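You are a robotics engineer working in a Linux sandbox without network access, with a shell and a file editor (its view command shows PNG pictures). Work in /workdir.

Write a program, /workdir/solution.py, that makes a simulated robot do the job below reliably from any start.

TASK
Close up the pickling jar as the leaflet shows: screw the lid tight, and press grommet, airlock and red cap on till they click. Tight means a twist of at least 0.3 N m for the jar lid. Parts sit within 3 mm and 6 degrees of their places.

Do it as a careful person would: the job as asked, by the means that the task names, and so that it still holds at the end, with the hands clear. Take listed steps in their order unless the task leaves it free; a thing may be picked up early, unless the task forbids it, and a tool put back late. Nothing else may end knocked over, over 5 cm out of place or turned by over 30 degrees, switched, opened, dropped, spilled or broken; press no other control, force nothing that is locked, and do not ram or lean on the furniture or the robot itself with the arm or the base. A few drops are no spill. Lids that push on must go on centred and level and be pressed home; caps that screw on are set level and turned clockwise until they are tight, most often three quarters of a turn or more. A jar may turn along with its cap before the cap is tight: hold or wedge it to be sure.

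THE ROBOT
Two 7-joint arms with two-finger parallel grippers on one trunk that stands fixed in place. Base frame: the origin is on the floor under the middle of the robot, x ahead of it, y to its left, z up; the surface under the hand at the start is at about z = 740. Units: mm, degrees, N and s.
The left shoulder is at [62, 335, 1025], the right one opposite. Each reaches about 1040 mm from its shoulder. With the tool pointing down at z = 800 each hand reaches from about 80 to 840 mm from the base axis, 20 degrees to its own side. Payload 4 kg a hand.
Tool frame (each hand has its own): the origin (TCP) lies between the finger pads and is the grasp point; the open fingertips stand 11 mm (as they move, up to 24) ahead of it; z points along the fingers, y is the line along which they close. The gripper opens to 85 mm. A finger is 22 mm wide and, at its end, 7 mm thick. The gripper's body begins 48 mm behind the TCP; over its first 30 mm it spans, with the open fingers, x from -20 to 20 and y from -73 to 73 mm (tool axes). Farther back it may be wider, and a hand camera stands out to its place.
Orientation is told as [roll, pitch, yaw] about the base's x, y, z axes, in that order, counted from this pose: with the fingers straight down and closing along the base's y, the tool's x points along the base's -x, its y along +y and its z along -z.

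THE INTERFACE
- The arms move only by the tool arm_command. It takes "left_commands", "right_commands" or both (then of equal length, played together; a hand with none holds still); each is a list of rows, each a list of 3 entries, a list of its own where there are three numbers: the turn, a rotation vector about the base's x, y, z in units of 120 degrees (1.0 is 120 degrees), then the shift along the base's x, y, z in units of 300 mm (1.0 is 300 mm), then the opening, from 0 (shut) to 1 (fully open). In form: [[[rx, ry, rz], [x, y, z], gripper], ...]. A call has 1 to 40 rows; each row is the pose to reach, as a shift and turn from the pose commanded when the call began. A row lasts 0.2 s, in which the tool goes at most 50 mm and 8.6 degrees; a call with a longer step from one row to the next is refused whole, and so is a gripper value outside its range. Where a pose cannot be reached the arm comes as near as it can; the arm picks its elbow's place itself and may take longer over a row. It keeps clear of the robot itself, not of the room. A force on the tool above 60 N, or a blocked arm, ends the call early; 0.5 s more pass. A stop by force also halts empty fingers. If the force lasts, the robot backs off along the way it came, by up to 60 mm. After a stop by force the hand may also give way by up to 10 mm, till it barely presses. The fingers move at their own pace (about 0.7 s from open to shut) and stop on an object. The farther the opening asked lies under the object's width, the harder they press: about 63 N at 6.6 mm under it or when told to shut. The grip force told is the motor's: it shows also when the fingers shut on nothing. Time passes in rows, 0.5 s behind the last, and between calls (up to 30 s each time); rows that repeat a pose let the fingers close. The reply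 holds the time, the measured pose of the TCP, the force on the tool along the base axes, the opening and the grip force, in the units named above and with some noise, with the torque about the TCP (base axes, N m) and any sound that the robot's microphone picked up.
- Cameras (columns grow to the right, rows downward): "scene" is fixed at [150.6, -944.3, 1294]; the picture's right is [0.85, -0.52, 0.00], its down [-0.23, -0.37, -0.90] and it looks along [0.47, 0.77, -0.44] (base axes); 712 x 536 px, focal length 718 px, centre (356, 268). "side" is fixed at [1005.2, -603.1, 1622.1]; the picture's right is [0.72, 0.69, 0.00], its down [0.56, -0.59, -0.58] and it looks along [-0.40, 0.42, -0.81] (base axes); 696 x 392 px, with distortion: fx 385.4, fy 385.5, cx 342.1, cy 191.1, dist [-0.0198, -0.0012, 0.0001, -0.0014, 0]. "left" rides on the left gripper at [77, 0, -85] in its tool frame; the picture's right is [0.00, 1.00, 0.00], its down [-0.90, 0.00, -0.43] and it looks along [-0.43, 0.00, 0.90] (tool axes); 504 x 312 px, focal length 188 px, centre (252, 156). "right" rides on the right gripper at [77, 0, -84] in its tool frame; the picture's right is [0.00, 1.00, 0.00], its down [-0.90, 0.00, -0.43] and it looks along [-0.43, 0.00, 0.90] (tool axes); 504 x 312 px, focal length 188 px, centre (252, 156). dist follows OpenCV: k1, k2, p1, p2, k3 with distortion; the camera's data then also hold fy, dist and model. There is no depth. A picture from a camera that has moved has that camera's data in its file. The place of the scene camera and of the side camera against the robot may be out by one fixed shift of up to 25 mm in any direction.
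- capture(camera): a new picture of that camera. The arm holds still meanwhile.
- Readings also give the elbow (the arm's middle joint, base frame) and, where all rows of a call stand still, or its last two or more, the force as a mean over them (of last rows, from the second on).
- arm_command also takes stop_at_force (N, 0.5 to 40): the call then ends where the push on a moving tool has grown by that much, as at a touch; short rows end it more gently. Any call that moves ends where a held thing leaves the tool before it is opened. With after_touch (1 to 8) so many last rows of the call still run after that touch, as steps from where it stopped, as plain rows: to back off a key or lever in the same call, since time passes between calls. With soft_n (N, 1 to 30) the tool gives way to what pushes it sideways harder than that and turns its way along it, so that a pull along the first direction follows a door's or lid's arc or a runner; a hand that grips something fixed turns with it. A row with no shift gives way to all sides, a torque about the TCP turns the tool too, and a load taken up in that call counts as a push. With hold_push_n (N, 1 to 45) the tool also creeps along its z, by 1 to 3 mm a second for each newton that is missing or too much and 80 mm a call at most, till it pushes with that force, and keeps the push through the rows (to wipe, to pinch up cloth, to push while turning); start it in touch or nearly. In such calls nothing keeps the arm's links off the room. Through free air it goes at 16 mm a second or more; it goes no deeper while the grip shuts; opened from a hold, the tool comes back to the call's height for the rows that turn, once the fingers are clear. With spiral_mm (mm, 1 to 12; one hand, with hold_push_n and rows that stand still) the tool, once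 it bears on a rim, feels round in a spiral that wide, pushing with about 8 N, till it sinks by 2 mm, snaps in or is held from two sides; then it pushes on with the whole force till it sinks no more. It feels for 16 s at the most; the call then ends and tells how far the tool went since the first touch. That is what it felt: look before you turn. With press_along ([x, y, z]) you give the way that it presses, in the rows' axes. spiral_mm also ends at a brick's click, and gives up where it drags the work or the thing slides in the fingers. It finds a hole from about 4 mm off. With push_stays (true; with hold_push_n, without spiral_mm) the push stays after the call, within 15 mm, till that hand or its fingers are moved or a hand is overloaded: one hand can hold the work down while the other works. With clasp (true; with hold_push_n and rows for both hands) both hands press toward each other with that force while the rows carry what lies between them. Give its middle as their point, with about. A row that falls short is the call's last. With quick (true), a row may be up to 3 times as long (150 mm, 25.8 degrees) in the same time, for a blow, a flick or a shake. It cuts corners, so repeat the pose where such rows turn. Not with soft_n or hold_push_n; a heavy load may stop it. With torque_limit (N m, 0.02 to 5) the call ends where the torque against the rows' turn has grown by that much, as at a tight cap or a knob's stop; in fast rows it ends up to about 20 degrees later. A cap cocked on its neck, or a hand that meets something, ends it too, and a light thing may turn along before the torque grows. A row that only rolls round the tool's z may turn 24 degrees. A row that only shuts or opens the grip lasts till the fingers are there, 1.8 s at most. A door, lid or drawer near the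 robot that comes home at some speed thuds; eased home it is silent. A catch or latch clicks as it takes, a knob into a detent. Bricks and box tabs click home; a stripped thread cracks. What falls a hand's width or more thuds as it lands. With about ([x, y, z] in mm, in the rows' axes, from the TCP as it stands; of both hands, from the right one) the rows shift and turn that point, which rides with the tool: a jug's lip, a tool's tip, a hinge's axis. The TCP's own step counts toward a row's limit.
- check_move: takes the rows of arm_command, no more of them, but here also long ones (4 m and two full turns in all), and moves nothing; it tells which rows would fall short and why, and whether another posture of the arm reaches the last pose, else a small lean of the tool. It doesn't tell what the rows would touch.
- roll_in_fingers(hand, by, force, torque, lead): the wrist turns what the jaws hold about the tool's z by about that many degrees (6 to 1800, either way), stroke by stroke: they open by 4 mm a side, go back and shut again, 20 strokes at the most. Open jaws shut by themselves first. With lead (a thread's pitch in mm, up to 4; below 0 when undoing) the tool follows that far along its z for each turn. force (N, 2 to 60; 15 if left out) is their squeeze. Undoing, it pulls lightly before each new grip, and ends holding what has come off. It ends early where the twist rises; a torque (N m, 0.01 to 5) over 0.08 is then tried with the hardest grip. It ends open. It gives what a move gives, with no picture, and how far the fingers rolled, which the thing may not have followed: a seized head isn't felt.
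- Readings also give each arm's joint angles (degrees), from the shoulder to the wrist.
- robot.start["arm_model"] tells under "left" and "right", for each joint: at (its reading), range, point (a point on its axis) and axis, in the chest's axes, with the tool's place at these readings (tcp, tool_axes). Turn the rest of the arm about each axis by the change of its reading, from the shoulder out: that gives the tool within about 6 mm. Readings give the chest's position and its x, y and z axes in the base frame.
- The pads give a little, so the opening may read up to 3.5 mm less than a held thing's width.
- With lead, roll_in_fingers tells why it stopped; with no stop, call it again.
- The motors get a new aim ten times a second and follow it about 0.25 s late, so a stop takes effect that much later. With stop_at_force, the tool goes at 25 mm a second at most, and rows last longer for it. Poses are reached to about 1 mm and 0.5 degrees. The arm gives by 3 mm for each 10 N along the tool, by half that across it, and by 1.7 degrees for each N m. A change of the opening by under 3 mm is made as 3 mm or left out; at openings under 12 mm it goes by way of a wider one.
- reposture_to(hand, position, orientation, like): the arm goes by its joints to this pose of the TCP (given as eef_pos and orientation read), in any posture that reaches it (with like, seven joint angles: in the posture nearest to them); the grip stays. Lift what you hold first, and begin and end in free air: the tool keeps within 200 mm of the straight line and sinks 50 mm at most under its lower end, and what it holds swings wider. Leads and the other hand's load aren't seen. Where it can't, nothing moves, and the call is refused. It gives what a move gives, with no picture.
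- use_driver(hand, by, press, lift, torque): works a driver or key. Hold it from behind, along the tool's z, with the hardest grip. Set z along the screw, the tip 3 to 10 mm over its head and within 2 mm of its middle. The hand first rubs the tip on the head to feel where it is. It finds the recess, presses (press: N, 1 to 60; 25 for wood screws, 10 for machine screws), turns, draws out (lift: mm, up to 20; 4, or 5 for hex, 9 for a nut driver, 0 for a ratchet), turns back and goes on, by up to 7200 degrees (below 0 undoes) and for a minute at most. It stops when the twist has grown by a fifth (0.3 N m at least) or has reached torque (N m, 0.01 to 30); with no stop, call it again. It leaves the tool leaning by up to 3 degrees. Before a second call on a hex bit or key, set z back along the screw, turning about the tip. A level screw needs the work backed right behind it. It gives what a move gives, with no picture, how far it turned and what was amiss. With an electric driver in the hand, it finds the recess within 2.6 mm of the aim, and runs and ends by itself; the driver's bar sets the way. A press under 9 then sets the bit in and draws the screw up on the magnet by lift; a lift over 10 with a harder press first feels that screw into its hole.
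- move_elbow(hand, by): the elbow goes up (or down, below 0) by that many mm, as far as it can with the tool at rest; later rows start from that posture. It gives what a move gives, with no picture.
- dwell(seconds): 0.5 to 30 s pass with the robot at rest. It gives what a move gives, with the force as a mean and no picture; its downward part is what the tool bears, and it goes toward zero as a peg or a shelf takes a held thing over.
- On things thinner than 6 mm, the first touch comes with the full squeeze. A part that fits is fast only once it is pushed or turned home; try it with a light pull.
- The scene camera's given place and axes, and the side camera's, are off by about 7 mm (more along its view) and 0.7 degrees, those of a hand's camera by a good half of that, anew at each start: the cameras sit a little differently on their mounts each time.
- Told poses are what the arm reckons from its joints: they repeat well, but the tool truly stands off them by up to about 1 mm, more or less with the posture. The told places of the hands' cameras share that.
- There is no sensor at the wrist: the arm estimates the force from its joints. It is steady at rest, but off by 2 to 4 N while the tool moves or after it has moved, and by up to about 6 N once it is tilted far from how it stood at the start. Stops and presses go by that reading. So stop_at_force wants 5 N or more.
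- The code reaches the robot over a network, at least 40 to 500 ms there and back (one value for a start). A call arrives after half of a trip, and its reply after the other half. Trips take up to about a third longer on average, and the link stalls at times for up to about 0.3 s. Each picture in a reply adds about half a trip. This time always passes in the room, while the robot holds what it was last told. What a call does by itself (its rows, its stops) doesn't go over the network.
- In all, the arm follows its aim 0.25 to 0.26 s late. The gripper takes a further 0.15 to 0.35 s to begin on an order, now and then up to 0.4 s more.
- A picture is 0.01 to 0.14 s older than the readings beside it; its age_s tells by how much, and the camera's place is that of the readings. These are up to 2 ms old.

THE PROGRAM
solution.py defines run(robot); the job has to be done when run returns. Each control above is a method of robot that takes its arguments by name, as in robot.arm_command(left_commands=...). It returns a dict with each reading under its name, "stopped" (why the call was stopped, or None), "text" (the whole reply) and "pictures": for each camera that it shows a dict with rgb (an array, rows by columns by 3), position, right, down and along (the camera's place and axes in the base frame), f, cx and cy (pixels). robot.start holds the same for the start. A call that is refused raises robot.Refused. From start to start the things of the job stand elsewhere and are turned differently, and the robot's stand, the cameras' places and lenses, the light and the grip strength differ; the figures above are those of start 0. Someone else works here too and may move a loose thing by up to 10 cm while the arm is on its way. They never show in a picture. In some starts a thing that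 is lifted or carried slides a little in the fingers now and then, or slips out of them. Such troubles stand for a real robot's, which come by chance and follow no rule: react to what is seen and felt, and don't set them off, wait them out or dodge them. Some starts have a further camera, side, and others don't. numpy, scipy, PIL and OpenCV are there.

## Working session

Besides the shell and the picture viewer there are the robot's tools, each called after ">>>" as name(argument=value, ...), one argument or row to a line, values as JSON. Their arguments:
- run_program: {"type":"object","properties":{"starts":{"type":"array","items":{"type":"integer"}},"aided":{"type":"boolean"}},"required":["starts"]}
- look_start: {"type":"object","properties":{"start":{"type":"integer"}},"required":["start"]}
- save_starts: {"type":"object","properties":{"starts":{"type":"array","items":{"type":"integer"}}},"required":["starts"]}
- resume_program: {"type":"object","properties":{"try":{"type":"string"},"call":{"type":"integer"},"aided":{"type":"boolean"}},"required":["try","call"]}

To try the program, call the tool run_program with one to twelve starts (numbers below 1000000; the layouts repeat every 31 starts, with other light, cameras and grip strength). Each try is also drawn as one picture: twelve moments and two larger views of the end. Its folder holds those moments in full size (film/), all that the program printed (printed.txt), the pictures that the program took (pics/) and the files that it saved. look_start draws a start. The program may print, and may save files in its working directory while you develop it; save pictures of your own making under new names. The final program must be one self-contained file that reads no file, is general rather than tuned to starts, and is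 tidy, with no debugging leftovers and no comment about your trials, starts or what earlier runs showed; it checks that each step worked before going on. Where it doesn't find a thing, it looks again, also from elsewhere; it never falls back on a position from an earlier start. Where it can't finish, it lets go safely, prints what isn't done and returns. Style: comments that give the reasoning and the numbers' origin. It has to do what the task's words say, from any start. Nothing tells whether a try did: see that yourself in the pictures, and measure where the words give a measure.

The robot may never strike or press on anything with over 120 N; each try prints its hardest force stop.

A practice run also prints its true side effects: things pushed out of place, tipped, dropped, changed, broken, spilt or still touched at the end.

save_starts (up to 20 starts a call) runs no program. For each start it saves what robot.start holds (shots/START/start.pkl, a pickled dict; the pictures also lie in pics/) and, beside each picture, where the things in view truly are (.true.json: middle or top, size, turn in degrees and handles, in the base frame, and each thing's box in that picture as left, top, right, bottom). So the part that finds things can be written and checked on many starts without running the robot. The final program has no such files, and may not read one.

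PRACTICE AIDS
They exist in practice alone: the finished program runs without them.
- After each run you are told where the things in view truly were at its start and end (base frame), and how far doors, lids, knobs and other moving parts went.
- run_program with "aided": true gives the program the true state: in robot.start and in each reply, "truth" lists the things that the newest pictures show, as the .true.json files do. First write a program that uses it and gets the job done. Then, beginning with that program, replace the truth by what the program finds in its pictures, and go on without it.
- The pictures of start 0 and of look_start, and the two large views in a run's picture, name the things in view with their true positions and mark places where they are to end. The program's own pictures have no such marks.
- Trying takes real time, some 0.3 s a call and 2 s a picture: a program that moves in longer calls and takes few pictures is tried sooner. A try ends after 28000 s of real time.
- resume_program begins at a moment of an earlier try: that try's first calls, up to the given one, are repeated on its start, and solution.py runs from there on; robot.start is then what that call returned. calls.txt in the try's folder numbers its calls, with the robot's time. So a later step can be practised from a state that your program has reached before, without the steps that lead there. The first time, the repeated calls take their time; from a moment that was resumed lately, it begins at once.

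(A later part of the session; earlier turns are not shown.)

```bash
cd /workdir && cat src/arms.py src/find.py
```

```text
# ------------------------------------------------------------------ the arms

SHOULDERS = {'left': np.array([62.0, 335.0, 1025.0]), 'right': np.array([62.0, -335.0, 1025.0])}
OTHER = {'left': 'right', 'right': 'left'}
WRIST_TO_TCP = 309.5    # both from the arm model; a straight arm spans 735 from shoulder to wrist,
REACH = 718.0           # and the last 17 mm are left out because the elbow gets too fast there
FOLDED = 290.0          # the elbow is at its end at 243
UPPER_ARM, FOREARM = 420.8, 314.3
DOWN_AXES = np.diag([-1.0, 1.0, -1.0])      # the tool's axes at the orientation [0, 0, 0]

Pose = namedtuple('Pose', 'place axes')


class Trouble(Exception):
    """A step did not go as planned; the text says what was seen or felt."""


def leaning(lean, azimuth):
    """Tool axes with the fingers tipped from straight down toward an azimuth and the camera on top."""
    return turn(azimuth * UP) @ turn([0, -lean, 0]) @ np.diag([1.0, -1.0, -1.0])


def moved(pose, shift):
    return Pose(pose.place + shift, pose.axes)


def backed(pose, distance):
    return moved(pose, -distance * pose.axes[:, 2])


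def stretch(hand, pose):
    """The distance from shoulder to wrist."""
    return norm(pose.place - WRIST_TO_TCP * pose.axes[:, 2] - SHOULDERS[hand])


def within_reach(hand, pose):
    """The pose, shifted level toward or away from the shoulder as far as the arm needs."""
    arm = pose.place - WRIST_TO_TCP * pose.axes[:, 2] - SHOULDERS[hand]
    flat = arm * [1, 1, 0]
    nearest, farthest = (np.sqrt(max(span ** 2 - arm[2] ** 2, 0)) for span in (FOLDED, REACH))
    return moved(pose, unit(flat) * (np.clip(norm(flat), nearest, farthest) - norm(flat)))


def home(hand):
    """Where an idle hand waits: off the table's front edge, on its own side."""
    return Pose(np.array([390, 1.3 * SHOULDERS[hand][1], 980]), leaning(15, 0))


def allowed(hand, pose):
    """Whether the arm spans to a pose and is 200 mm from the idle hand there: either's camera stands out by 100."""
    own, idle = (np.linspace(end.place, backed(end, WRIST_TO_TCP).place, 7) for end in (pose, home(OTHER[hand])))
    return FOLDED < stretch(hand, pose) < REACH and np.linalg.norm(own[:, None] - idle, axis=-1).min() > 200


def wrist_bend(hand, pose):
    """Joint 6 with the elbow up. Near zero the wrist is singular, and the arm can come out of it twisted."""
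    arm = pose.place - WRIST_TO_TCP * pose.axes[:, 2] - SHOULDERS[hand]
    at_wrist = np.arccos(np.clip((FOREARM ** 2 + arm @ arm - UPPER_ARM ** 2) / (2 * FOREARM * norm(arm)), -1, 1))
    sideways = unit(np.cross(UP, arm))
    forearm = turn(np.degrees(at_wrist) * sideways) @ arm
    return angle(forearm, pose.axes[:, 2]) * np.sign(np.cross(forearm, pose.axes[:, 2]) @ sideways)


def lean_and_twist(hand, pose):
    """The tool's lean (a rotation vector), and its twist from 'camera away from the shoulder'.

    Joint 7 ends at 175 degrees either side of that, so no move may twist through 180.
    """
    lean = unit(np.cross(-UP, pose.axes[:, 2])) * angle(-UP, pose.axes[:, 2])
    twist = heading(turn(-lean) @ pose.axes[:, 0]) - heading(pose.place - SHOULDERS[hand])
    return lean, (twist + 180) % 360 - 180


def line(hand, start, goal, step=40.0):
    """Rows from one pose to another, each under the interface's 50 mm and 8.6 degrees."""
    ends = []
    for pose in (start, goal):
        lean, twist = lean_and_twist(hand, pose)
        ends.append(np.r_[pose.place, lean, twist + heading(pose.place - SHOULDERS[hand])])
    way = ends[1] - ends[0]
    count = int(max(norm(way[:3]) / step, (norm(way[3:6]) + abs(way[6])) / 8)) + 1
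    return [Pose(row[:3], turn(row[3:6]) @ leaning(0, row[6])) for row in np.linspace(*ends, count + 1)[1:]]


class Arms:
    """The robot's calls in terms of poses. Rows start from the measured pose, so errors do not add up."""

    def __init__(self, robot):
        self.robot, self.reading = robot, robot.start
        self.asked = {hand: FULL_OPENING for hand in SHOULDERS}
        self.clicks = 0

    def call(self, control, **arguments):
        """Make a call and count the fits that are home: one snaps in, and pops if it comes out."""
        try:
            reply = getattr(self.robot, control)(**arguments)
        except self.robot.Refused as refusal:
            raise Trouble(f'the robot refused a call ({refusal})') from None
        heard = str(reply.get('heard'))
        self.clicks += heard.count('snap') - heard.count('pop')
        return reply

    def move(self, control, **arguments):
        """Make a call that moves; returns why it ended early, or None."""
        self.reading = self.call(control, **arguments)
        return self.reading['stopped'] or next((key for key in self.reading if 'out of reach' in key), None)

    def read(self, hand, what):
        return np.array(self.reading[f'{hand}_{what}'], float)

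    def pose(self, hand):
        axes = Rotation.from_euler('xyz', self.read(hand, 'orientation'), degrees=True).as_matrix() @ DOWN_AXES
        return Pose(self.read(hand, 'eef_pos'), axes)

    def width(self, hand):
        return float(np.clip(self.read(hand, 'grip_width'), 0, FULL_OPENING))

    def rows(self, hand, poses, start):
        """The poses as the interface wants them: from the start, in units of 120 degrees and 300 mm."""
        opening = min(self.asked[hand] / FULL_OPENING, 1.0)
        return {f'{hand}_commands': [[(turn_between(start.axes, pose.axes) / 120).tolist(),
                                      ((pose.place - start.place) / 300).tolist(), opening] for pose in poses]}

    def follow(self, hand, poses, **limits):
        """Play the poses; returns why that ended early, or None. A call turns less than half a turn."""
        start, poses = self.pose(hand), list(poses)
        while poses:
            count = next((i for i, pose in enumerate(poses)
                          if i == 40 or norm(turn_between(start.axes, pose.axes)) > 155), len(poses))
            ended = self.move('arm_command', **self.rows(hand, poses[:count], start), **limits)
            if ended and (limits or 'left the tool' not in ended):
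                return ended
            if ended:
                # That stop also comes when a part only shifts between the pads. The grip is checked on arrival.
                start = self.pose(hand)
                away = [norm(pose.place - start.place) / 5 + norm(turn_between(start.axes, pose.axes))
                        for pose in poses[:count]]
                poses = poses[np.argmin(away) + 1:]
                poses = poses and line(hand, start, poses[0]) + poses[1:]
            else:
                start, poses = poses[count - 1], poses[count:]
        return None

    def go(self, hand, poses):
        """A move through free air, with a last still row so that a picture may follow."""
        ended = self.follow(hand, poses + poses[-1:])
        if ended:
            raise Trouble(f'a move of the {hand} hand ended early ({ended})')

    def straight(self, hand, goal, step=20.0):
        self.go(hand, line(hand, self.pose(hand), goal, step))

    def feel(self, hand, goal, step):
        """Move till the tool touches something or arrives; returns the distance that is left.

        The force estimate drifts by up to 4 N in a move, so a stop at 6 N counts only if one at 9 N confirms it.
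        """
        for force in (6, 9):
            ended = self.follow(hand, line(hand, self.pose(hand), goal, step), stop_at_force=force)
            if not ended:
                return 0.0
            if 'as much as was asked' not in ended:
                break
        return norm(goal.place - self.pose(hand).place)

    def nudge(self, hand, shift=np.zeros(3), twist=np.zeros(3)):
        """Change the commanded pose a little, keeping whatever load the arm bears, and rest there."""
        here, count = self.pose(hand), int(max(norm(shift) / 20, norm(twist) / 8)) + 1
        return self.follow(hand, [Pose(here.place + share * shift, turn(share * twist) @ here.axes)
                                  for share in (*np.arange(1, count + 1) / count, 1, 1)])

    def grip(self, hand, opening):
        if abs(opening - self.asked[hand]) > 0.5:
            self.asked[hand] = opening
            self.follow(hand, [self.pose(hand)])

    def untwist(self, hand, place):
        """Go by the joints to a place, fingers down, in the posture with the elbow up and joint 7 mid-range."""
        self.move('reposture_to', hand=hand, position=list(map(float, place)), orientation=[0, 0, 180],
                  like=[0, 25, 0, 80, 0, 75, 0])

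    def twisted(self, hand):
        """Whether joint 3 or 5 has wandered so far from zero that the wrist is about to turn over."""
        return np.abs(self.read(hand, 'joint angles')[[2, 4]]).max() > 60

    def can_follow(self, hand, poses):
        poses = poses[::-(len(poses) // 40 + 1)][::-1]
        reply = self.call('check_move', **self.rows(hand, poses, self.pose(hand)))
        return not any('would fall short' in key for key in reply)


# ------------------------------------------------------------------ keeping clear

# What is fixed on the bench, as boxes (x, y and z ranges) from the foot of the jar, whose holder is screwed down.
FURNITURE = np.array([
    [(-58, 58), (-58, 58), (-50, 26)],          # the holder
    [(-41, 41), (-41, 41), (-50, 95)],          # the jar below its neck
    [(150, 400), (5, 440), (-50, 80)],          # the jar's leaflet, which leans away
    [(180, 400), (5, 440), (80, 268)],
    [(150, 400), (-900, -88), (-50, 268)],      # the leaflets to its right, from the nearer one's first strut on
    [(155, 400), (-88, 5), (200, 268)],         # that one's top, which overhangs
    [(-36, 16), (-800, -475), (-50, 92)],       # the water filter's cartridges
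    [(-155, -90), (-800, -515), (-50, 118)],    # its spout and fittings
    [(-137, -73), (-800, -500), (-50, 9)]], float)


@lru_cache(maxsize=None)
def hand_points(width):
    """Points 25 mm apart or less all over the hand, and the room each wants: more, the farther from the tips."""
    points = []
    for (first, second, third, fourth), other_side in hand_pieces(width):
        sizes = (norm(other_side[0] - first), norm(second - first), norm(fourth - first))
        for a, b, c in product(*(np.linspace(0, 1, int(size / 25) + 2) for size in sizes)):
            if {a, b, c} & {0, 1}:
                points.append((1 - c) * (first + b * (second - first)) + c * (fourth + b * (third - fourth))
                              + a * (other_side[0] - first))
    points = np.array(points)
    return points, np.clip(1.5 + 0.12 * (tip_ahead(width) - points[:, 2]), 1.5, 10)


def placed(points, poses):
    return np.array([pose.place + points @ pose.axes.T for pose in poses])


# ------------------------------------------------------------------ finding things

# How a thing at rest shows from above: the radii of its hole, of its patch of colour and of the clear ring
# round that, and how high over the table that patch lies (all mm).
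PATCHES = {'weight': (0, 20, 29, 13), 'gasket': (22, 28, 34, 9), 'lid': (10, 28, 40, 20), 'grommet': (0, 7, 16, 13),
           'airlock': (0, 13, 36, 20), 'cup': (0, 8, 22, 18), 'cap': (0, 15, 24, 10), 'pickles': (0, 34, 70, 56)}
# Flat parts have nearly the same outline either way up, so they count as upright till the edges say otherwise.
UPRIGHT_ODDS = {'weight': 0.15, 'gasket': 0.02, 'lid': 0.03}


def spots(colour, views, floor, area, patch):
    """Places where such a patch of a colour shows in the two best views, and how clearly (0 to 1), best first."""
    hole, inner, outer, height = patch
    x, y = np.meshgrid(np.arange(*area[0], 2.0), np.arange(*area[1], 2.0))
    points = np.dstack([x, y, np.full_like(x, floor + height)])
    half = outer // 2 + 3
    radius = 2 * np.hypot(*np.mgrid[-half:half + 1, -half:half + 1])
    kernels = [np.float32(k / k.sum()) for k in
               ((radius >= hole) & (radius <= inner), (radius < hole - 8) | (radius >= outer) & (radius <= outer + 6))]
    scores = []
    for view in views:
        uv, depth = view.project(points)
        seen = np.float32(view.shows(uv, depth))
        like = view.sample(view.likeness(colour), uv) * seen
        share = [cv2.filter2D(seen, -1, k) for k in kernels]
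        within, without = (cv2.filter2D(like, -1, k) / np.maximum(s, 0.1) for k, s in zip(kernels, share))
        scores.append((within - without) * (share[0] > 0.6) * np.minimum(share[1] / 0.8, 1))
    score = np.sort(scores, axis=0)[-2:].mean(0)
    peaks = np.argwhere((score == ndimage.maximum_filter(score, inner + 6)) & (score > 0.12))
    return sorted(((points[at], float(score[at])) for at in map(tuple, peaks)), key=lambda peak: -peak[1])


def slide(body, views):
    """Shift a guess to where its outline best parts the body's colour from the rest; returns that contrast."""
    shifts = np.mgrid[-12:13:3, -12:13:3, -4:5:8].reshape(3, -1).T
    contrast = 0.0
    for view in views:
        points, normals = body.outline(view.place, 4)
        normals /= np.linalg.norm(normals, axis=1)[:, None]
        for side in (1, -1):
            uv, depth = view.project(points - 3 * side * normals + shifts[:, None])
            contrast += side * (view.sample(view.likeness(body.name), uv) * view.shows(uv, depth)).mean(1)
    body.centre = body.centre + shifts[np.argmax(contrast)]
    return contrast.max()


def likeliest(guesses, views, doubt):
    """The fit that best explains the edges, for all the doubt about its pose, tried either way round."""
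    def merit(body):
        return body.support + UPRIGHT_ODDS.get(body.name, 0.015) * (body.axis[2] > 0.9) - doubt(body)

    best = max((body.fit(views, (7, 7, 5, 4, 3, 2.5)) for body in guesses), key=merit)
    return max((body.fit(views, (5, 4, 3, 2.5, 2.5)) for body in (best, best.reversed())), key=merit)


def resting(name, spot, views, floor):
    """The part at a spot on the table or on an 8 mm board: on either end, or on its side if it is slim."""
    low, high, radius = SHAPES[name][0][0]
    standing = [Body(name, [*spot[:2], floor + 4 + half_height(name)], sign * UP) for sign in (1, -1)]
    for body in standing:
        slide(body, views)
    # The grommet's head is wider than its stem, so it lies at a slope of one in four.
    axes = [toward(azimuth) + 0.25 * (name == 'grommet') * UP for azimuth in range(0, 360, 20)]
    lying = [Body(name, [*spot[:2], floor + 4 + radius] - (low + high) / 3 * axis, axis)
             for axis in axes[:{'grommet': 18, 'airlock': 18, 'cup': 9}.get(name, 0)]]
    return likeliest(standing + sorted(lying, key=lambda body: -slide(body, views))[:3], views,
                     lambda body: np.clip(0.02 * (abs(body.heights()[0] - floor - 4.5) - 7.5), 0, 0.2))


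def leaning_at(name, spot, views):
    """The part at a spot in space, at whatever tilt: one that has fallen may lean on the jar or the peg."""
    axes = [UP, -UP] + [turn(azimuth * UP) @ turn([0, tilt, 0]) @ UP
                        for tilt, azimuth in product(range(30, 180, 30), range(0, 360, 30))]
    guesses = sorted((Body(name, spot, axis) for axis in axes), key=lambda body: -slide(body, views))
    return likeliest(guesses[:4], views, lambda body: 0)


def open_end(body, views):
    """Evidence that a cup's or cap's open end is the one its axis starts from (above 0) or points to (below 0).

    A closed end is evenly lit. Within an open one the shadow is darker than the rim by 0.4 or more, in logarithms.
    """
    _, high, radius = body.solids[0]
    evidence = 0.0
    for view, sign in product(views, (1, -1)):
        face = body.centre + sign * high * body.axis
        facing = sign * unit(view.place - face) @ body.axis
        rings = np.multiply.outer([0.45 * radius, 0.6 * radius, 0.75 * radius, radius - 1.3], circle(body.axis, 24))
        uv, depth = view.project(face + rings)
        if facing > 0.3 and view.shows(uv, depth).mean() > 0.9:
            *within, rim = view.sample(view.tone, uv)[..., 2]
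            evidence += sign * facing * np.clip(0.4 - (np.median(rim) - np.percentile(within, 15)), -0.2, 0.2)
    return evidence


def find(name, views, floor, area, clearance):
    """The part as it lies in an area, or None. It cannot be where the clearance says that something else is.

    Fingers, glints and blur take about half of a true outline, so a support under 0.3 counts as chance. Under 0.42
    the part may lie otherwise than flat, and is also sought at every height up to the jar's.
    """
    def fits(peaks, fit):
        tried = []
        for spot, score in sorted(peaks, key=lambda peak: -peak[1]):
            if len(tried) < 8 and clearance(spot) > 0 and all(norm(spot - old) > 25 for old in tried):
                tried.append(spot)
                body = fit(spot)
                in_view = max(view.shows(*view.project(body.skin())).mean() for view in views)
                if body.support > 0.3 and in_view > 0.6 and clearance(body.skin()).min() > -10:
                    yield score * (body.support + 0.5) * in_view, body

    peaks = [peak for peak in spots(name, views, floor, area, PATCHES[name]) if peak[1] > 0.3]
    found = fits(peaks, lambda spot: resting(name, spot, views, floor))
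    _, body = max(found, key=lambda pair: pair[0], default=(0, None))
    if len(views) > 1 and (not body or body.support < 0.42):
        radius, needed = int(SHAPES[name][0][0][2]), max(body.support + 0.08 if body else 0, 0.42)
        peaks = [peak for height in range(15, 120, 12)
                 for peak in spots(name, views, floor, area, (0, radius, radius + 14, height))]
        for _, fallen in fits(peaks, lambda spot: leaning_at(name, spot, views)):
            if fallen.support > needed:
                body, needed = fallen, fallen.support
    if body and name in ('cup', 'cap') and open_end(body, views) < 0:
        body.axis = -body.axis
    return body
```

```bash
cd /workdir && cat src/eye.py
```

```text
"""Close up the pickling jar in the leaflet's order: weight, gasket, lid, grommet, airlock, float cup, red cap.

Everything is found with the two hand cameras, by laying the outlines of stacked cylinders on the edges in their
pictures. One hand brings a part over the jar while the other watches from the side. The lid counts as done when
the twist is felt, a push fit when its click is heard. Units are mm, degrees and N, in the base frame.
"""
from collections import namedtuple
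from contextlib import suppress
from functools import lru_cache
from itertools import cycle, product

import cv2
import numpy as np
from scipy import ndimage
from scipy.spatial.transform import Rotation


# ------------------------------------------------------------------ geometry

UP = np.array([0.0, 0.0, 1.0])


def norm(v):
    return float(np.linalg.norm(v))


def unit(v):
    return np.asarray(v, float) / max(norm(v), 1e-9)


def turn(vector):
    return Rotation.from_rotvec(np.asarray(vector, float), degrees=True).as_matrix()


def turn_between(first, second):
    return Rotation.from_matrix(second @ first.T).as_rotvec(degrees=True)


def angle(a, b):
    return float(np.degrees(np.arccos(np.clip(unit(a) @ unit(b), -1, 1))))


def heading(v):
    return float(np.degrees(np.arctan2(v[1], v[0])))


def toward(azimuth):
    return turn(azimuth * UP)[:, 0]


def across(axis):
    """Two directions at right angles to an axis and to each other."""
    first = unit(np.cross(axis, [1, 0, 0] if abs(axis[0]) < 0.8 else [0, 1, 0]))
    return first, np.cross(axis, first)


def circle(axis, count):
    phi = np.linspace(0, 2 * np.pi, count, endpoint=False)
    return np.c_[np.cos(phi), np.sin(phi)] @ np.array(across(axis))


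def outside(excess):
    """Distance from a box, negative within, given by how much a point exceeds it along each axis."""
    return np.linalg.norm(np.maximum(excess, 0), axis=-1) + np.minimum(excess.max(-1), 0)


# ------------------------------------------------------------------ the hand and its camera

FULL_OPENING = 85.0
# The camera on paper, in the tool frame; the rows are the picture's right, its down, and the line of sight.
CAMERA_PLACE = np.array([77.0, 0.0, -84.6])
CAMERA_AXES = np.array([[0, 1, 0], [-0.9026, 0, -0.4305], [-0.4305, 0, 0.9026]])


def tip_ahead(width):
    """The fingers swing on 57 mm links, so their tips stand from 11 mm (open) to 24 mm (shut) ahead of the TCP."""
    return -32.85 + np.sqrt(57.15 ** 2 - (width / 2 - 5.9) ** 2)


def hand_pieces(width):
    """The hand as convex blocks in its tool frame, each a ring of four corners at either side in x.

    Pads and palm are as the interface gives them; links, wrist and camera are boxed in from the pictures.
    """
    y, z = width / 2, tip_ahead(width)
    finger = [(-11, 11, [(y, z), (y + 7.5, z), (y + 7.5, z - 38), (y, z - 38)]),
              (-8, 8, [(y + 6, z - 2), (y + 14, z - 14), (y + 20, z - 42), (y + 4, z - 42)]),
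              (-20, 20, [(y + 1, z - 42), (y + 13, z - 35), (26, -84), (6, -76)]),
              (-14, 14, [(y + 10, z - 38), (y + 31, z - 48), (y / 2 + 52, -92), (25, -92)])]
    boxes = [(-12, 12, 20, -48, -75), (-30, 30, 34, -72, -100), (-38, 38, 38, -100, -150), (-46, 46, 46, -150, -340),
             (40, 100, 23, -72, -125), (40, 78, 46, -150, -190), (-60, -30, 20, -85, -140)]
    blocks = finger + [(a, b, [(-u, v) for u, v in ring]) for a, b, ring in finger]
    blocks += [(a, b, [(-half, front), (half, front), (half, rear), (-half, rear)])
               for a, b, half, front, rear in boxes]
    return np.array([[[(x, *corner) for corner in ring] for x in (a, b)] for a, b, ring in blocks], float)


# ------------------------------------------------------------------ pictures

# A pixel's tone is its red against blue, magenta against green, and brightness, as logarithms and less those of
# the table's wood in the same picture, which takes out exposure and colour cast.
TONE = np.array([[0.5, 0, -0.5], [0.5, -1, 0.5], [1 / 3, 1 / 3, 1 / 3]], np.float32)
# Mean and spread of each thing's tone, as measured on it in the hand cameras' pictures.
COLOURS = {
    'wood': ((0.0, 0.0, 0.0), (0.10, 0.035, 0.35)),
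    'other': ((-0.2, 0.0, 0.0), (0.5, 0.35, 1.0)),
    'pickles': ((-0.12, -0.13, -0.35), (0.10, 0.06, 0.35)),
    'neck': ((-0.29, -0.10, 0.05), (0.09, 0.045, 0.35)),
    'weight': ((-0.40, -0.15, 0.15), (0.07, 0.05, 0.3)),
    'gasket': ((0.42, 0.15, -0.2), (0.14, 0.09, 0.3)),
    'lid': ((-0.29, 0.04, 0.55), (0.055, 0.035, 0.25)),
    'grommet': ((-0.3, 0.06, -1.3), (0.10, 0.06, 0.45)),
    'airlock': ((-0.36, 0.02, 0.35), (0.12, 0.035, 0.35)),
    'cup': ((0.62, -0.65, -0.1), (0.25, 0.22, 0.35)),
    'cap': ((0.35, 0.62, -0.35), (0.22, 0.2, 0.4)),
}


def density(tone, colour, clipped):
    """How likely a tone is on a thing: Student's law, whose long tails allow for glints and shadows.

    The light is warm, so red is the channel that clips. There it may truly be up to 40 % higher.
    """
    mean, spread = np.float32(COLOURS[colour])
    off, redder = (tone - mean) / spread, TONE[:, 0] / spread
    off[clipped] += np.outer(np.clip(-off[clipped] @ redder / (redder @ redder), 0, np.log(1.4)), redder)
    return (1 + (off ** 2).sum(-1) / 8) ** -5.5 / np.prod(spread)


class View:
    """A hand camera's picture, with the camera's pose and with what stands in its way."""

    def __init__(self, picture, hands, mount=np.zeros(6), table=740.0):
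        """hands: place, axes and opening of the hand that carries the camera, then of the other."""
        self.rgb = picture['rgb'].astype(np.float32)
        self.f, self.centre = picture['f'], np.array([picture['cx'], picture['cy']]) - 0.5
        self.hands, self.tool = hands, hands[0][:2]
        self.mount(mount)
        # The middle of the table top is mostly bare, so its median tone is the wood's.
        x, y = np.meshgrid(np.arange(520, 810, 6.0), np.arange(-600, 320, 6.0))
        uv, depth = self.project(np.c_[x.ravel(), y.ravel(), np.full(x.size, table)])
        seen = self.shows(uv, depth)
        tone = np.log(self.rgb + 10) @ TONE.T
        wood = self.sample(tone, uv[seen]) if seen.sum() > 30 else tone.reshape(-1, 3)
        self.tone = tone - np.median(wood, axis=0)
        self.maps, self.hiding = {}, []

    def mount(self, mount):
        """Place the camera with this shift and twist on its mount, and mask both hands in the picture."""
        place, axes = self.tool
        self.place = place + axes @ (CAMERA_PLACE + mount[:3])
        self.axes = CAMERA_AXES @ (axes @ turn(mount[3:])).T
        self.masked = np.zeros(self.rgb.shape[:2], np.uint8)
        for place, axes, width in self.hands:
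            for piece in hand_pieces(width):
                uv, depth = self.project(place + piece.reshape(-1, 3) @ axes.T)
                if depth.min() > 8:
                    cv2.fillConvexPoly(self.masked, cv2.convexHull(np.round(uv).astype(np.int32)), 1)
        self.masked = cv2.dilate(self.masked, np.ones((3, 3), np.uint8))

    def project(self, points):
        local = (points - self.place) @ self.axes.T
        depth = local[..., 2]
        return local[..., :2] * (self.f / np.maximum(depth, 1.0))[..., None] + self.centre, depth

    def shows(self, uv, depth):
        rows, columns = self.masked.shape
        inside = (depth > 20) & np.all((uv > 1) & (uv < [columns - 2, rows - 2]), axis=-1)
        u, v = np.moveaxis(np.where(inside[..., None], np.round(uv), 0).astype(int), -1, 0)
        return inside & (self.masked[v, u] == 0)

    @staticmethod
    def sample(image, uv):
        grid = (uv if uv.ndim == 3 else uv[:, None]).astype(np.float32)
        values = cv2.remap(image, grid, None, cv2.INTER_LINEAR, borderMode=cv2.BORDER_REPLICATE)
        return values if uv.ndim == 3 else values[:, 0]

    def likeness(self, colour):
        """For each pixel, the chance that it shows this thing rather than what usually surrounds it."""
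        if colour not in self.maps:
            odds = {'other': 1, 'wood': 2, **({'pickles': 1} if colour == 'neck' else {}), colour: 1}
            chances = {name: odds[name] * density(self.tone, name, self.rgb[..., 0] > 250) for name in odds}
            self.maps[colour] = np.float32(chances[colour] / sum(chances.values()))
        return self.maps[colour]


def seek_edges(view, inside, uv, normal, reach):
    """For each outline point, the offset of the likeliest edge along its normal (px), and its merit (0 to 1).

    A good edge is steep, with the thing's colour 2 px inside it and not 2 px outside. Shadows and wood grain
    change brightness alone, so that counts for less than hue.
    """
    steps = np.arange(-reach - 3, reach + 3.1, 0.5)
    probes = uv[:, None] + steps[None, :, None] * normal[:, None]
    colour = view.sample(view.rgb, probes) @ TONE.T * np.float32([1, 1, 0.6])
    slope = 2 * np.linalg.norm(ndimage.gaussian_filter1d(colour, 1.3, axis=1, order=1), axis=2)
    like = ndimage.uniform_filter1d(view.sample(inside, probes), 4, axis=1)
    mid = slice(6, -6)
    peak = (slope[:, mid] >= slope[:, 5:-7]) & (slope[:, mid] > slope[:, 7:-5])
    merit = peak * slope[:, mid] / (slope[:, mid] + 3) * like[:, 2:-10] * (1 - 0.8 * like[:, 11:-1])
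    best = np.argmax(merit * np.exp(-0.5 * (steps[mid] / (0.8 * reach)) ** 2), axis=1)
    rows = np.arange(len(uv))
    left, top, right = (slope[rows, best + k] for k in (5, 6, 7))
    vertex = np.clip(0.25 * (left - right) / np.minimum(left - 2 * top + right, -1e-6), -0.25, 0.25)
    return steps[mid][best] + vertex, merit[rows, best]


def settle(rows, offset, merit, spread, back, reach):
    """The least-squares step that lays an outline on its edges, and the offsets that remain.

    Stray edges are heeded less in each round. A spring pulls each unknown back, the softer the wider its spread.
    """
    stiff = 1 / np.square(spread)
    step = np.zeros(len(stiff))
    for scale in reach * np.array([2, 1, 0.5, 0.35]):
        weight = merit / (1 + ((offset - rows @ step) / scale) ** 2) ** 2
        step = np.linalg.solve(rows.T * weight @ rows + np.diag(stiff), rows.T * weight @ offset + stiff * back)
    return step, offset - rows @ step


# Straight edges of one open finger and its links that show against the table: their ends in the tool frame.
FINGER_EDGES = np.array([
    [(7.0, 42.62, 11.0), (-7.0, 42.62, 11.0)],
    [(-10.95, 42.66, 5.0), (-10.95, 42.66, -22.0)],
    [(9.75, 48.3, 9.3), (9.95, 43.9, 8.8)],
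    [(10.7, 13.25, -48.55), (10.55, 8.75, -48.5)],
    [(17.2, 29.1, -49.35), (17.15, 22.65, -56.85)]])


def calibrate(views):
    """Shift and twist of a camera on its mount, from its own open fingers, and the share of edges that agree.

    The mount is off by about 4 mm and 0.4 degrees, while the fits leave only about a millimetre of play.
    """
    share = np.linspace(0, 1, 8)[:, None]
    edges = [(side, first, last) for side in (1, -1) for first, last in FINGER_EDGES * [1, side, 1]]
    points = np.vstack([first + share * (last - first) for _, first, last in edges])
    ways = np.repeat([side * (first - last) for side, first, last in edges], len(share), axis=0)

    def outline(view):
        place, axes = view.tool
        world = place + points @ axes.T
        normals = np.cross(ways @ axes.T, world - view.place)
        flat = normals @ view.axes[:2].T
        size = np.linalg.norm(flat, axis=1)[:, None]
        uv, depth = view.project(world)
        return world, uv, flat / size, normals / size * (view.f / depth)[:, None]

    # First the shift, up to three times the usual, that puts the most wood just outside the fingers.
    grid = np.mgrid[-12:12.1:1.5, -12:12.1:1.5, -12:12.1:1.5].reshape(3, -1).T
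    contrast = -(grid ** 2).sum(1) / 50
    for view in views:
        view.mount(np.zeros(6))
        world, _, normal, _ = outline(view)
        uv, _ = view.project(world - (grid @ view.tool[1].T)[:, None])
        wood = cv2.GaussianBlur(view.likeness('wood'), (0, 0), 1.0)
        contrast += (view.sample(wood, uv + 2 * normal) - view.sample(wood, uv - 2 * normal)).sum(1)
    mount = np.r_[grid[np.argmax(contrast)], 0, 0, 0]
    spread = np.array([3, 3, 3, 0.25, 0.25, 0.25]) / 0.3       # per axis, against an edge's error of 0.3 px
    for reach in (5, 4, 3, 2, 2):
        found = []
        for view in views:
            view.mount(mount)
            world, uv, normal, gain = outline(view)
            offset, merit = seek_edges(view, 0.8 - 0.6 * view.likeness('wood'), uv, normal, reach)
            rows = -np.c_[gain @ view.tool[1], np.radians(np.cross(world - view.place, gain) @ view.tool[1])]
            inside = uv[:, 1] < len(view.rgb) - 5
            found.append((rows[inside], offset[inside], merit[inside]))
        step, left = settle(*map(np.concatenate, zip(*found)), spread, -mount, reach)
        mount += step
    return mount, float(np.mean(np.abs(left) < 0.5))


# ------------------------------------------------------------------ round things

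# Each thing as cylinders (from, to, radius) along its axis from its middle, the widest first, and the mouths of
# its bores (level, radius). The axis points up in the finished jar. Sizes are measured from the outlines.
SHAPES = {
    'neck': ([(-11.5, 11.5, 29.1)], [(11.5, 25.5)]),
    'weight': ([(-8.5, -3, 24.1), (-3, 11, 7.5)], []),
    'gasket': ([(3, 5, 29.1), (-5, 3, 24)], [(5, 21.1), (-5, 21.1)]),
    'lid': ([(-17, 1.4, 33.4), (1.4, 17, 18.3)], [(17, 8.3)]),
    'grommet': ([(1.2, 8.5, 11.3), (-8.5, 1.2, 7.8)], []),
    'airlock': ([(-15.2, 39.5, 16.2), (-39.5, -15.2, 4.2)], []),
    'cup': ([(-16.4, 16.4, 10.3)], []),
    'cap': ([(-5.5, 5, 19.9)], []),
}
# How far an edge is sought (px) in each round of a fit, from a rough guess.
WIDE = (8, 8, 6, 4, 3, 2.5, 2.5)


def half_height(name):
    return max(high for _, high, _ in SHAPES[name][0])


class Body:
    """A thing at a pose. Its support, from 0 to 1, tells how much of its outline the last fit found."""

    def __init__(self, name, centre, axis=UP, squash=np.eye(3), support=0.0):
        self.name, self.centre, self.axis = name, np.array(centre, float), unit(axis)
        self.squash, self.support = squash, support
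        self.solids, self.mouths = SHAPES[name]

    def reversed(self):
        """The other way round, with its widest cylinder where it was."""
        low, high, _ = self.solids[0]
        return Body(self.name, self.centre + (low + high) * self.axis, -self.axis, self.squash)

    def squared(self):
        """Exactly on end or on its side, if within 6 degrees: that is the fit's error, and most parts lie flat."""
        tilt, axis = min(angle(self.axis, UP), angle(self.axis, -UP)), self.axis
        if not 6 < tilt < 84:
            axis = axis * ([0, 0, 1] if tilt < 45 else [1, 1, 0])
        return Body(self.name, self.centre, axis, self.squash, self.support)

    def heights(self):
        """Levels of the lowest and the highest point."""
        rise = self.axis[2]
        levels = [self.centre[2] + z * rise + side * radius * np.sqrt(max(1 - rise ** 2, 0))
                  for *ends, radius in self.solids for z in ends for side in (1, -1)]
        return min(levels), max(levels)

    def distance(self, points):
        """How far each point lies outside the body; negative inside."""
        offset = points - self.centre
        z = offset @ self.axis
        out = np.sqrt(np.maximum((offset ** 2).sum(-1) - z ** 2, 0))
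        return np.min([outside(np.stack([np.abs(z - (low + high) / 2) - (high - low) / 2, out - radius], -1))
                       for low, high, radius in self.solids], axis=0)

    def skin(self):
        """Points on the body's rims."""
        return np.vstack([self.centre + z * self.axis + radius * circle(self.axis, 12)
                          for *ends, radius in self.solids for z in ends])

    def crossed(self, eye, points, solid, margin, front=False):
        """Which rays from the eye through the points meet one of the cylinders (with front: before the point)."""
        low, high, radius = solid
        start, way = eye - self.centre, points - eye
        z, dz = start @ self.axis, way @ self.axis
        dz = np.where(np.abs(dz) < 1e-6, 1e-6, dz)
        ends = np.sort([(low - margin - z) / dz, (high + margin - z) / dz], axis=0)
        if front:
            ends[1] = np.minimum(ends[1], 1.0)
        start, way = start - z * self.axis, way - np.outer(dz, self.axis)
        t = np.clip(-(way @ start) / np.maximum((way ** 2).sum(1), 1e-9), ends[0], ends[1])
        return (ends[0] < ends[1]) & (np.linalg.norm(start + t[:, None] * way, axis=1) < radius + margin)

    def outline(self, eye, spacing):
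        """Points of the outline as seen from the eye, and the outward normals of their lines of sight."""
        height = (eye - self.centre) @ self.axis
        out = eye - self.centre - height * self.axis
        first = unit(out) if norm(out) > 1e-3 else across(self.axis)[0]
        second = np.cross(self.axis, first)
        points, normals = [], []

        def rim(z, radius):
            phi = np.linspace(0, 2 * np.pi, max(12, int(2 * np.pi * radius / spacing)), endpoint=False)
            radial = np.outer(np.cos(phi), first) + np.outer(np.sin(phi), second)
            ring = self.centre + z * self.axis + radius * radial
            return ring, np.cross(np.cross(self.axis, radial), ring - eye), radial

        for i, (low, high, radius) in enumerate(self.solids):
            own = []
            for z, sign in ((high, 1), (low, -1)):
                # A rim belongs to the outline where either its end face or its wall faces the eye, but not both.
                ring, normal, radial = rim(z, radius)
                keep = (radial @ out > radius) != (sign * (height - z) > 0)
                outward = np.sign((normal * (radial + sign * self.axis)).sum(1))[:, None]
                own.append((ring[keep], (normal * outward)[keep]))
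            if norm(out) > 1.05 * radius:
                cos = radius / norm(out)
                z = np.arange(low + 1, high - 0.5, spacing * norm(eye - self.centre) / norm(out))
                for sin in np.sqrt(1 - cos ** 2) * np.array([1, -1]):
                    radial = cos * first + sin * second
                    own.append((self.centre + np.outer(z, self.axis) + radius * radial, np.tile(radial, (len(z), 1))))
            ring, normal = map(np.vstack, zip(*own))
            keep = np.ones(len(ring), bool)
            for other in self.solids[:i] + self.solids[i + 1:]:
                keep &= ~self.crossed(eye, ring, other, 0.3)
            points.append(ring[keep])
            normals.append(normal[keep])
        for z, radius in self.mouths:
            if np.sign(z) * (height - z) > 0.3 * norm(out):
                ring, normal, radial = rim(z, radius)
                points.append(ring)
                normals.append(-normal * np.sign((normal * radial).sum(1))[:, None])
        return np.vstack(points), np.vstack(normals)

    def edges(self, view, reach):
        """Visible outline points 2.5 px apart, the px they move per mm, and their edges' offsets and merits."""
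        swell = np.linalg.inv(self.squash)
        eye = self.centre + swell @ (view.place - self.centre)
        points, normals = self.outline(eye, 2.5 * norm(self.centre - view.place) / view.f)
        points, normals = self.centre + (points - self.centre) @ self.squash, normals @ swell
        uv, depth = view.project(points)
        keep = view.shows(uv, depth)
        for other in view.hiding:
            for solid in other.solids * (other.name != self.name):
                keep &= ~other.crossed(view.place, points, solid, 2.0, front=True)
        points, normals, uv, depth = points[keep], normals[keep], uv[keep], depth[keep]
        if len(points) < 4:
            return None
        flat = normals @ view.axes[:2].T
        size = np.maximum(np.linalg.norm(flat, axis=1), 1e-9)[:, None]
        offset, merit = seek_edges(view, view.likeness(self.name), uv, flat / size, reach)
        return points, normals / size * (view.f / depth)[:, None], offset, merit

    def fit(self, views, reaches, loose=(10.0, 20.0)):
        """Move onto the edges, sought within each reach (px) in turn; loose: the mm and degrees it may be off."""
        centre, axis = self.centre, self.axis
        spread = np.repeat([loose[0], np.radians(loose[1])], [3, 2])
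        self.support = 0.0
        for reach in reaches:
            found = [edges for edges in (self.edges(view, reach) for view in views) if edges]
            if not found:
                return self
            points, gain, offset, merit = map(np.concatenate, zip(*found))
            tips = np.array(across(self.axis))
            rows = np.c_[gain, np.cross(points - self.centre, gain) @ tips.T]
            back = np.r_[centre - self.centre, tips @ np.cross(self.axis, axis)]
            step, left = settle(rows, offset, merit, spread, back, reach)
            self.centre = self.centre + step[:3]
            self.axis = turn(np.degrees(step[3:] @ tips)) @ self.axis
        self.support = float(np.mean(merit * np.exp(-0.5 * (left / 0.7) ** 2)))
        return self
```

```bash
cd /workdir && cat src/res.py src/cupx.py src/dev.py js.py; ls runs/027_start71606 runs/027_start554437; sed -n 280,325p runs/027_start71606/calls.txt | cut -c1-220
```

```text
def _run(robot):
    name, steps = open('/workdir/resume.txt').read().split()[:1][0], open('/workdir/resume.txt').read().split()[1:]
    l=pickle.load(open(f'/workdir/runs/{name}/log.pkl','rb')); now=robot.start['time_s']
    old=[e for e in l if float(e['tag'].split()[-1][:-1])<=now+.6]
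    job=Job(robot)
    for e in old: job.mounts[e['cam']]=e['mount']
    job.stack={h[0]:Body(*h[:3]) for h in old[-1]['hiding']}; job.rim=job.stack['neck'].centre+11.5*UP; job.table=job.rim[2]-115
    if steps[0]=='+lid': job.stack['lid']=Body('lid',job.rim+13*UP); steps[0]='lid'
    job.arms.reading=robot.arm_command(left_commands=[[[0,0,0],[0,0,0],1]],right_commands=[[[0,0,0],[0,0,0],1]])
    for s in steps: print(s,job.assemble(s))
    job.stand_clear()


def _setup(robot,name):
    l=pickle.load(open(f'/workdir/runs/{name}/log.pkl','rb')); now=robot.start['time_s']
    old=[e for e in l if float(e['tag'].split()[-1][:-1])<=now+.6]
    job=Job(robot)
    for e in old: job.mounts[e['cam']]=e['mount']
    H={h[0]:Body(*h[:3]) for h in old[-1]['hiding']}; cup=H.pop('cup'); job.stack=H
    job.rim=job.stack['neck'].centre+11.5*UP; job.rim[2]=H['lid'].centre[2]-5; job.table=job.rim[2]-115
    job.arms.asked['right']=18
    job.arms.reading=robot.arm_command(left_commands=[[[0,0,0],[0,0,0],1]],right_commands=[[[0,0,0],[0,0,0],18/85]])
    job.taken['right']=Grasp(0,'right',PARTS['cup'].top,10,None,35,None); job.hold('right',cup)
    job.clicks=1
    return job
def _off(job,hand,twists=(0,)):
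    seat=job.rim+PARTS['cup'].seat*UP; out=[]
    for tw in twists:
        job.come_over(hand,job.stack['airlock'].heights()[1]+10,50,tw)
        views=[job.look(hand),job.look(OTHER[hand])]; job.line_up('lid',views[:1],views[1]); views[0].hiding=[]
        seat=job.rim+PARTS['cup'].seat*UP
        b=Body('cup',seat).fit(views[:1],WIDE,loose=(4,.5)); ray=b.centre+16*UP-views[0].place
        d=b.centre-seat; d=d-ray*d[2]/ray[2]; out.append(d)
        t=_D['truth']['float cup']; print('twist',tw,'off',_r(d[:2]),f'sup {b.support:.2f}','true',t['centre'],t['tilt'],_D['truth']['airlock']['centre'])
    return np.mean(out,0)
def _drag(job,hand,d,way,load=2):
    a=job.arms; level=job.rim[2]+PARTS['cup'].seat+half_height('cup')
    twist=(heading(job.rim-SHOULDERS[hand])-heading(way))%180-90
    pose=job.come_over(hand,level,50,twist)
    pose=moved(pose,(25+3.75)*pose.axes[:,1]-way/2)
    for _ in range(2): a.straight(hand,moved(pose,15*UP))
    left=a.feel(hand,moved(pose,-load*UP),2.5)
    f=a.read(hand,'contact_force'); p=a.pose(hand).place
    a.nudge(hand,way); print('drag',_r(way[:2]),'left',round(left,1),'F',_r(f),_r(a.read(hand,'contact_force')),'went',_r(a.pose(hand).place-p))
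    a.nudge(hand,20*UP)
def _run(robot):
    job=_setup(robot,'022_start550546'); a=job.arms; hand='right'
    exec(open('/workdir/exp.txt').read())


# ======== DEV LOGGING
import pickle, os, time, traceback, zlib
np.set_printoptions(suppress=True, linewidth=200)
_NM={'weight':'glass weight','gasket':'jar gasket','lid':'jar lid','grommet':'grommet','airlock':'airlock','cup':'float cup','cap':'airlock cap','neck':'pickling jar'}
_D=dict(views=[],truth={},t=0,n=0,ctx=[])
def _r(v,k=1): return '['+','.join(f'{x:.{k}f}' for x in np.ravel(v))+']'
def L(*a):
    with open('dbg.txt','a') as f: print(f"{_D['t']:.0f}s #{_D['n']}",*a,file=f)
def _b(b):
    if b is None: return 'None'
    t=_D['truth'].get(_NM[b.name]); s=f"{b.name} {_r(b.centre)} tilt {angle(b.axis,UP):.1f} sup {b.support:.2f}"
    if t: s+=f" ERR {_r(b.centre-np.array(t['centre'])-(b.name=='neck')*46*UP)} ttilt {t['tilt']}"
    return s
class _Robot:
    def __init__(s,robot): s.robot=robot; s.start=robot.start; s.Refused=robot.Refused
    def __getattr__(s,name):
        def call(**k):
            r=getattr(s.robot,name)(**k); _D['n']+=1; _D['t']=r.get('time_s',_D['t'])
            for t in r.get('truth') or []: _D['truth'][t['name']]=t
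            if name in('capture','check_move') and r.get('heard'): L('HEARD in',name,r['heard'])
            if name=='capture': _D['pic']=r['pictures'][k['camera']]; _D['seen']=r.get('truth'); return r
            if name=='check_move':
                x=[str(v)[:150] for a,v in r.items() if 'would fall' in a]
                if x: L('  . check',x)
                return r
            h=k.get('hand') or ('left' if 'left_commands' in k else 'right'); rows=k.get(h+'_commands',[])
            x={a[:40]:str(b)[:110] for a,b in r.items() if b is not None and (a in('stopped','heard') or 'reach' in a)}
            L('  .',h[0],len(rows),_r(r[h+'_eef_pos']),_r(r[h+'_orientation']),'F',_r(r[h+'_contact_force']),'Tz',r[h+'_torque'][2],'w',r[h+'_grip_width'],r[h+'_grip_force'],'q',_r(r[h+'_joint angles'],0),x or '')
            if r.get('heard'): L('HEARD',r['heard'],'F',_r(r[h+'_contact_force']))
            if name=='reposture_to' and _D['n']>2: L('-- untwist',h)
            return r
        return call
def _wrap(name,after=None,before=None):
    f=getattr(Job,name)
    def g(self,*a,**k):
        _D['ctx'].append(name+' '+' '.join(x if isinstance(x,str) else x.name for x in a if isinstance(x,(str,Body))))
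        if before: before(self,*a)
        try: r=f(self,*a,**k)
        except Trouble as e:
            if not getattr(e,'told',0): L('TROUBLE in',name,e,''); e.told=1
            raise
        finally: _D['ctx'].pop()
        if after: after(self,r,*a)
        return r
    setattr(Job,name,g)
def _look(self,v,hand):
    _D['views'].append(dict(tag=' '.join(_D['ctx'][-2:-1])+f" {_D['t']:.0f}s",ctx=list(_D['ctx']),cam=hand,pic=_D['pic'],left=tuple(self.arms.pose('left')),right=tuple(self.arms.pose('right')),w={h:self.arms.width(h) for h in OTHER},truth=_D['seen'],mount=self.mounts[hand],hiding=[(b.name,b.centre.copy(),b.axis.copy(),b.squash) for b in v.hiding]))
_wrap('look',_look); _wrap('take')
_wrap('get_ready',lambda s,r:L('mounts',*[_r(m) for m in s.mounts.values()]))
_wrap('search',lambda s,r,names:[L('found',_b(b)) for b in [s.stack['neck']]+[s.loose.get(n) for n in names]])
_wrap('locate',lambda s,r,name,hand:L('located',hand,len(r),_b(s.loose[name]),f'open {open_end(s.loose[name],r):.2f}' if name=='cup' else ''))
_wrap('choose',lambda s,g,*a:L('grasp',g.hand,f'cost {g.cost:.1f} slant {g.slant} lean {angle(g.pose.axes[:,2],-UP):.0f} twist {lean_and_twist(g.hand,g.pose)[1]:.0f} open {g.opening} w {g.grip.width}'))
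_wrap('close_on',lambda s,r,b,g:L('take',r,'w',s.arms.width(g.hand),'f',s.arms.read(g.hand,'grip_force'),_r(s.held[g.hand].centre) if r else ''))
_wrap('refit',lambda s,r,h,v:L('refit',len(v),_b(s.in_hand(h).fit(v,(2.5,),loose=(.01,.01))),'tool',_r(s.held[h].centre),f'{angle(s.held[h].axis,-UP):.1f}'))
_wrap('line_up',lambda s,r,n,own,side:L('line_up',n,'rim',_r(s.rim),'true',_D['truth'].get(_NM[n],{}).get('centre'),'side',_r(side.place-s._p),'sup',*[f'{Body(n,s.stack[n].centre).fit(v,(2.5,),loose=(.01,.01)).support:.2f}' for v in(own,[side])]),lambda s,n,own,side:setattr(s,'_p',side.place))
_wrap('set_in',lambda s,r,n,h:L('set_in',n,f'gap {s.in_hand(h).centre[2]-s.rim[2]-PARTS[n].seat:.1f}','F',_r(s.arms.read(h,'contact_force'))))
_wrap('press',lambda s,r,h,c:L('pressed',s.arms.clicks,'of',c))
_wrap('inspect',lambda s,r,n,*a:L('inspect',r[1],_b(_D['best']),'off',_r(_D['best'].centre-s.rim-PARTS[n].seat*UP)))
_wrap('put_down',None,lambda s,h:L('-- put_down',h))
_wrap('cup_offset',lambda s,r,h:L('cup_offset',_r(r),_D['truth'].get('float cup',{}).get('centre')))
_wrap('tighten',lambda s,r,h:L('tight',r))
for _n in('hand_over','turn_lid','press_on','survey','lift_off','retrieve'): _wrap(_n,None,lambda s,*a,n=_n:L('--',n))
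_wrap('assemble',None,lambda s,n:L('=====',n))
_fit=Body.fit
def fit(self,*a,**k):
    r=_fit(self,*a,**k)
    if _D['ctx'] and _D['ctx'][-1].startswith('inspect') and (_D.get('bn')!=_D['n'] or r.support>_D['best'].support): _D['best']=r; _D['bn']=_D['n']
    return r
Body.fit=fit
_run=run
def run(robot):
    t0=time.process_time()
    try: _run(_Robot(robot))
    except Exception: L(traceback.format_exc()); print('CRASH',traceback.format_exc()[-300:])
    finally: L('cpu',round(time.process_time()-t0)); pickle.dump(_D['views'],open('log.pkl','wb'))
# views from the pics/ of a clean run (tool pose derived from the camera's json)
import json,glob,os
exec(open('src/eye.py').read()+open('src/find.py').read()+open('src/arms.py').read()+open('src/job.py').read())
np.set_printoptions(suppress=True,precision=2,linewidth=200)
def raw(f):
    j=json.load(open(f[:-4]+'.json')); j['rgb']=cv2.imread(f)[...,::-1]
    A=np.array([j['right'],j['down'],j['along']]); U,_,W=np.linalg.svd(A); A=U@W
    axes=A.T@CAMERA_AXES; U,_,W=np.linalg.svd(axes); axes=U@W
    return j,np.array(j['position'])-axes@CAMERA_PLACE,axes
FAR=(np.array([-2000.,0,0]),np.eye(3),85.)
def pics(run):
    return [f for f in sorted(glob.glob(f'runs/{run}/pics/*.png')) if not os.path.basename(f).startswith('000')]
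def jview(f,mount=np.zeros(6),w=85.):
    j,p,a=raw(f); return View(j,[(p,a,w),FAR],mount)
def mounts(run):
    out={}
    for h in OTHER:
        f=[f for f in pics(run) if h in f][0]
        out[h],s=calibrate([jview(f)])
    return out
def crop(v,c,size=250,mm=110):
    uv,z=v.project(np.array(c,float)); s=max(int(mm*v.f/z),8)
    return cv2.resize(cv2.getRectSubPix(v.rgb[...,::-1].copy(),(s,s),tuple(map(float,uv))),(size,size),interpolation=cv2.INTER_CUBIC).clip(0,255).astype('u1')
runs/027_start554437:
calls.txt
film
film.png
pics
printed.txt
solution.py

runs/027_start71606:
calls.txt
film
film.png
pics
printed.txt
solution.py
280 567.8 s arm_command
281 569.1 s arm_command
282 570.8 s arm_command
283 571.0 s capture
284 571.4 s capture
285 574.9 s arm_command
286 577.6 s arm_command
287 578.9 s arm_command
288 580.3 s arm_command
289 581.6 s arm_command
290 582.9 s arm_command
291 584.2 s arm_command
292 585.5 s arm_command
293 586.9 s arm_command
294 588.2 s arm_command
295 589.5 s arm_command
296 590.8 s arm_command
297 592.2 s arm_command
298 593.5 s arm_command
299 594.8 s arm_command
300 596.6 s arm_command
301 598.3 s arm_command
302 600.0 s arm_command
303 605.4 s arm_command
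304 609.6 s arm_command
```

```bash
cd /workdir && sed -n 300,400p runs/027_start554437/calls.txt | cut -c1-200; cat runs/027_start554437/printed.txt | tail -20 | cut -c1-300
```

```text
300 658.0 s arm_command
301 663.6 s arm_command
302 664.0 s capture
303 664.6 s capture
304 667.3 s arm_command
305 667.7 s capture
306 668.3 s capture
307 670.1 s arm_command
308 671.3 s arm_command
309 673.6 s arm_command
310 675.1 s arm_command
311 677.0 s arm_command
312 677.5 s capture
313 678.0 s capture
314 681.4 s arm_command
315 684.6 s arm_command
316 685.8 s arm_command
317 687.4 s arm_command
318 688.9 s arm_command
319 690.4 s arm_command
320 691.8 s arm_command
321 693.3 s arm_command
322 694.7 s arm_command
323 696.3 s arm_command
324 697.8 s arm_command
325 699.3 s arm_command
326 700.7 s arm_command
327 702.2 s arm_command
328 703.7 s arm_command
329 705.2 s arm_command
330 707.2 s arm_command
331 708.6 s arm_command
332 710.5 s arm_command
333 711.0 s capture
334 711.5 s capture
335 714.1 s arm_command
336 715.0 s check_move
337 715.4 s capture
338 718.3 s arm_command
339 718.7 s capture
340 720.3 s arm_command
341 723.0 s arm_command
342 725.2 s arm_command
343 726.7 s arm_command
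344 728.9 s arm_command
345 731.3 s arm_command
346 731.6 s capture
347 732.3 s capture
348 735.1 s arm_command
349 735.6 s capture
350 736.1 s capture
351 738.1 s arm_command
352 739.4 s arm_command
353 741.8 s arm_command
354 743.1 s arm_command
355 745.0 s arm_command
356 746.9 s arm_command
357 747.2 s capture
358 747.8 s capture
359 751.2 s arm_command
360 754.0 s arm_command
361 755.5 s arm_command
362 757.0 s arm_command
363 758.4 s arm_command
364 759.9 s arm_command
365 761.3 s arm_command
366 762.8 s arm_command
367 764.5 s arm_command
368 770.1 s arm_command
369 774.6 s arm_command
airlock: it moved while the hand was on its way
airlock: it is not where it was seen
red cap: it does not click
The jar is closed up.
```

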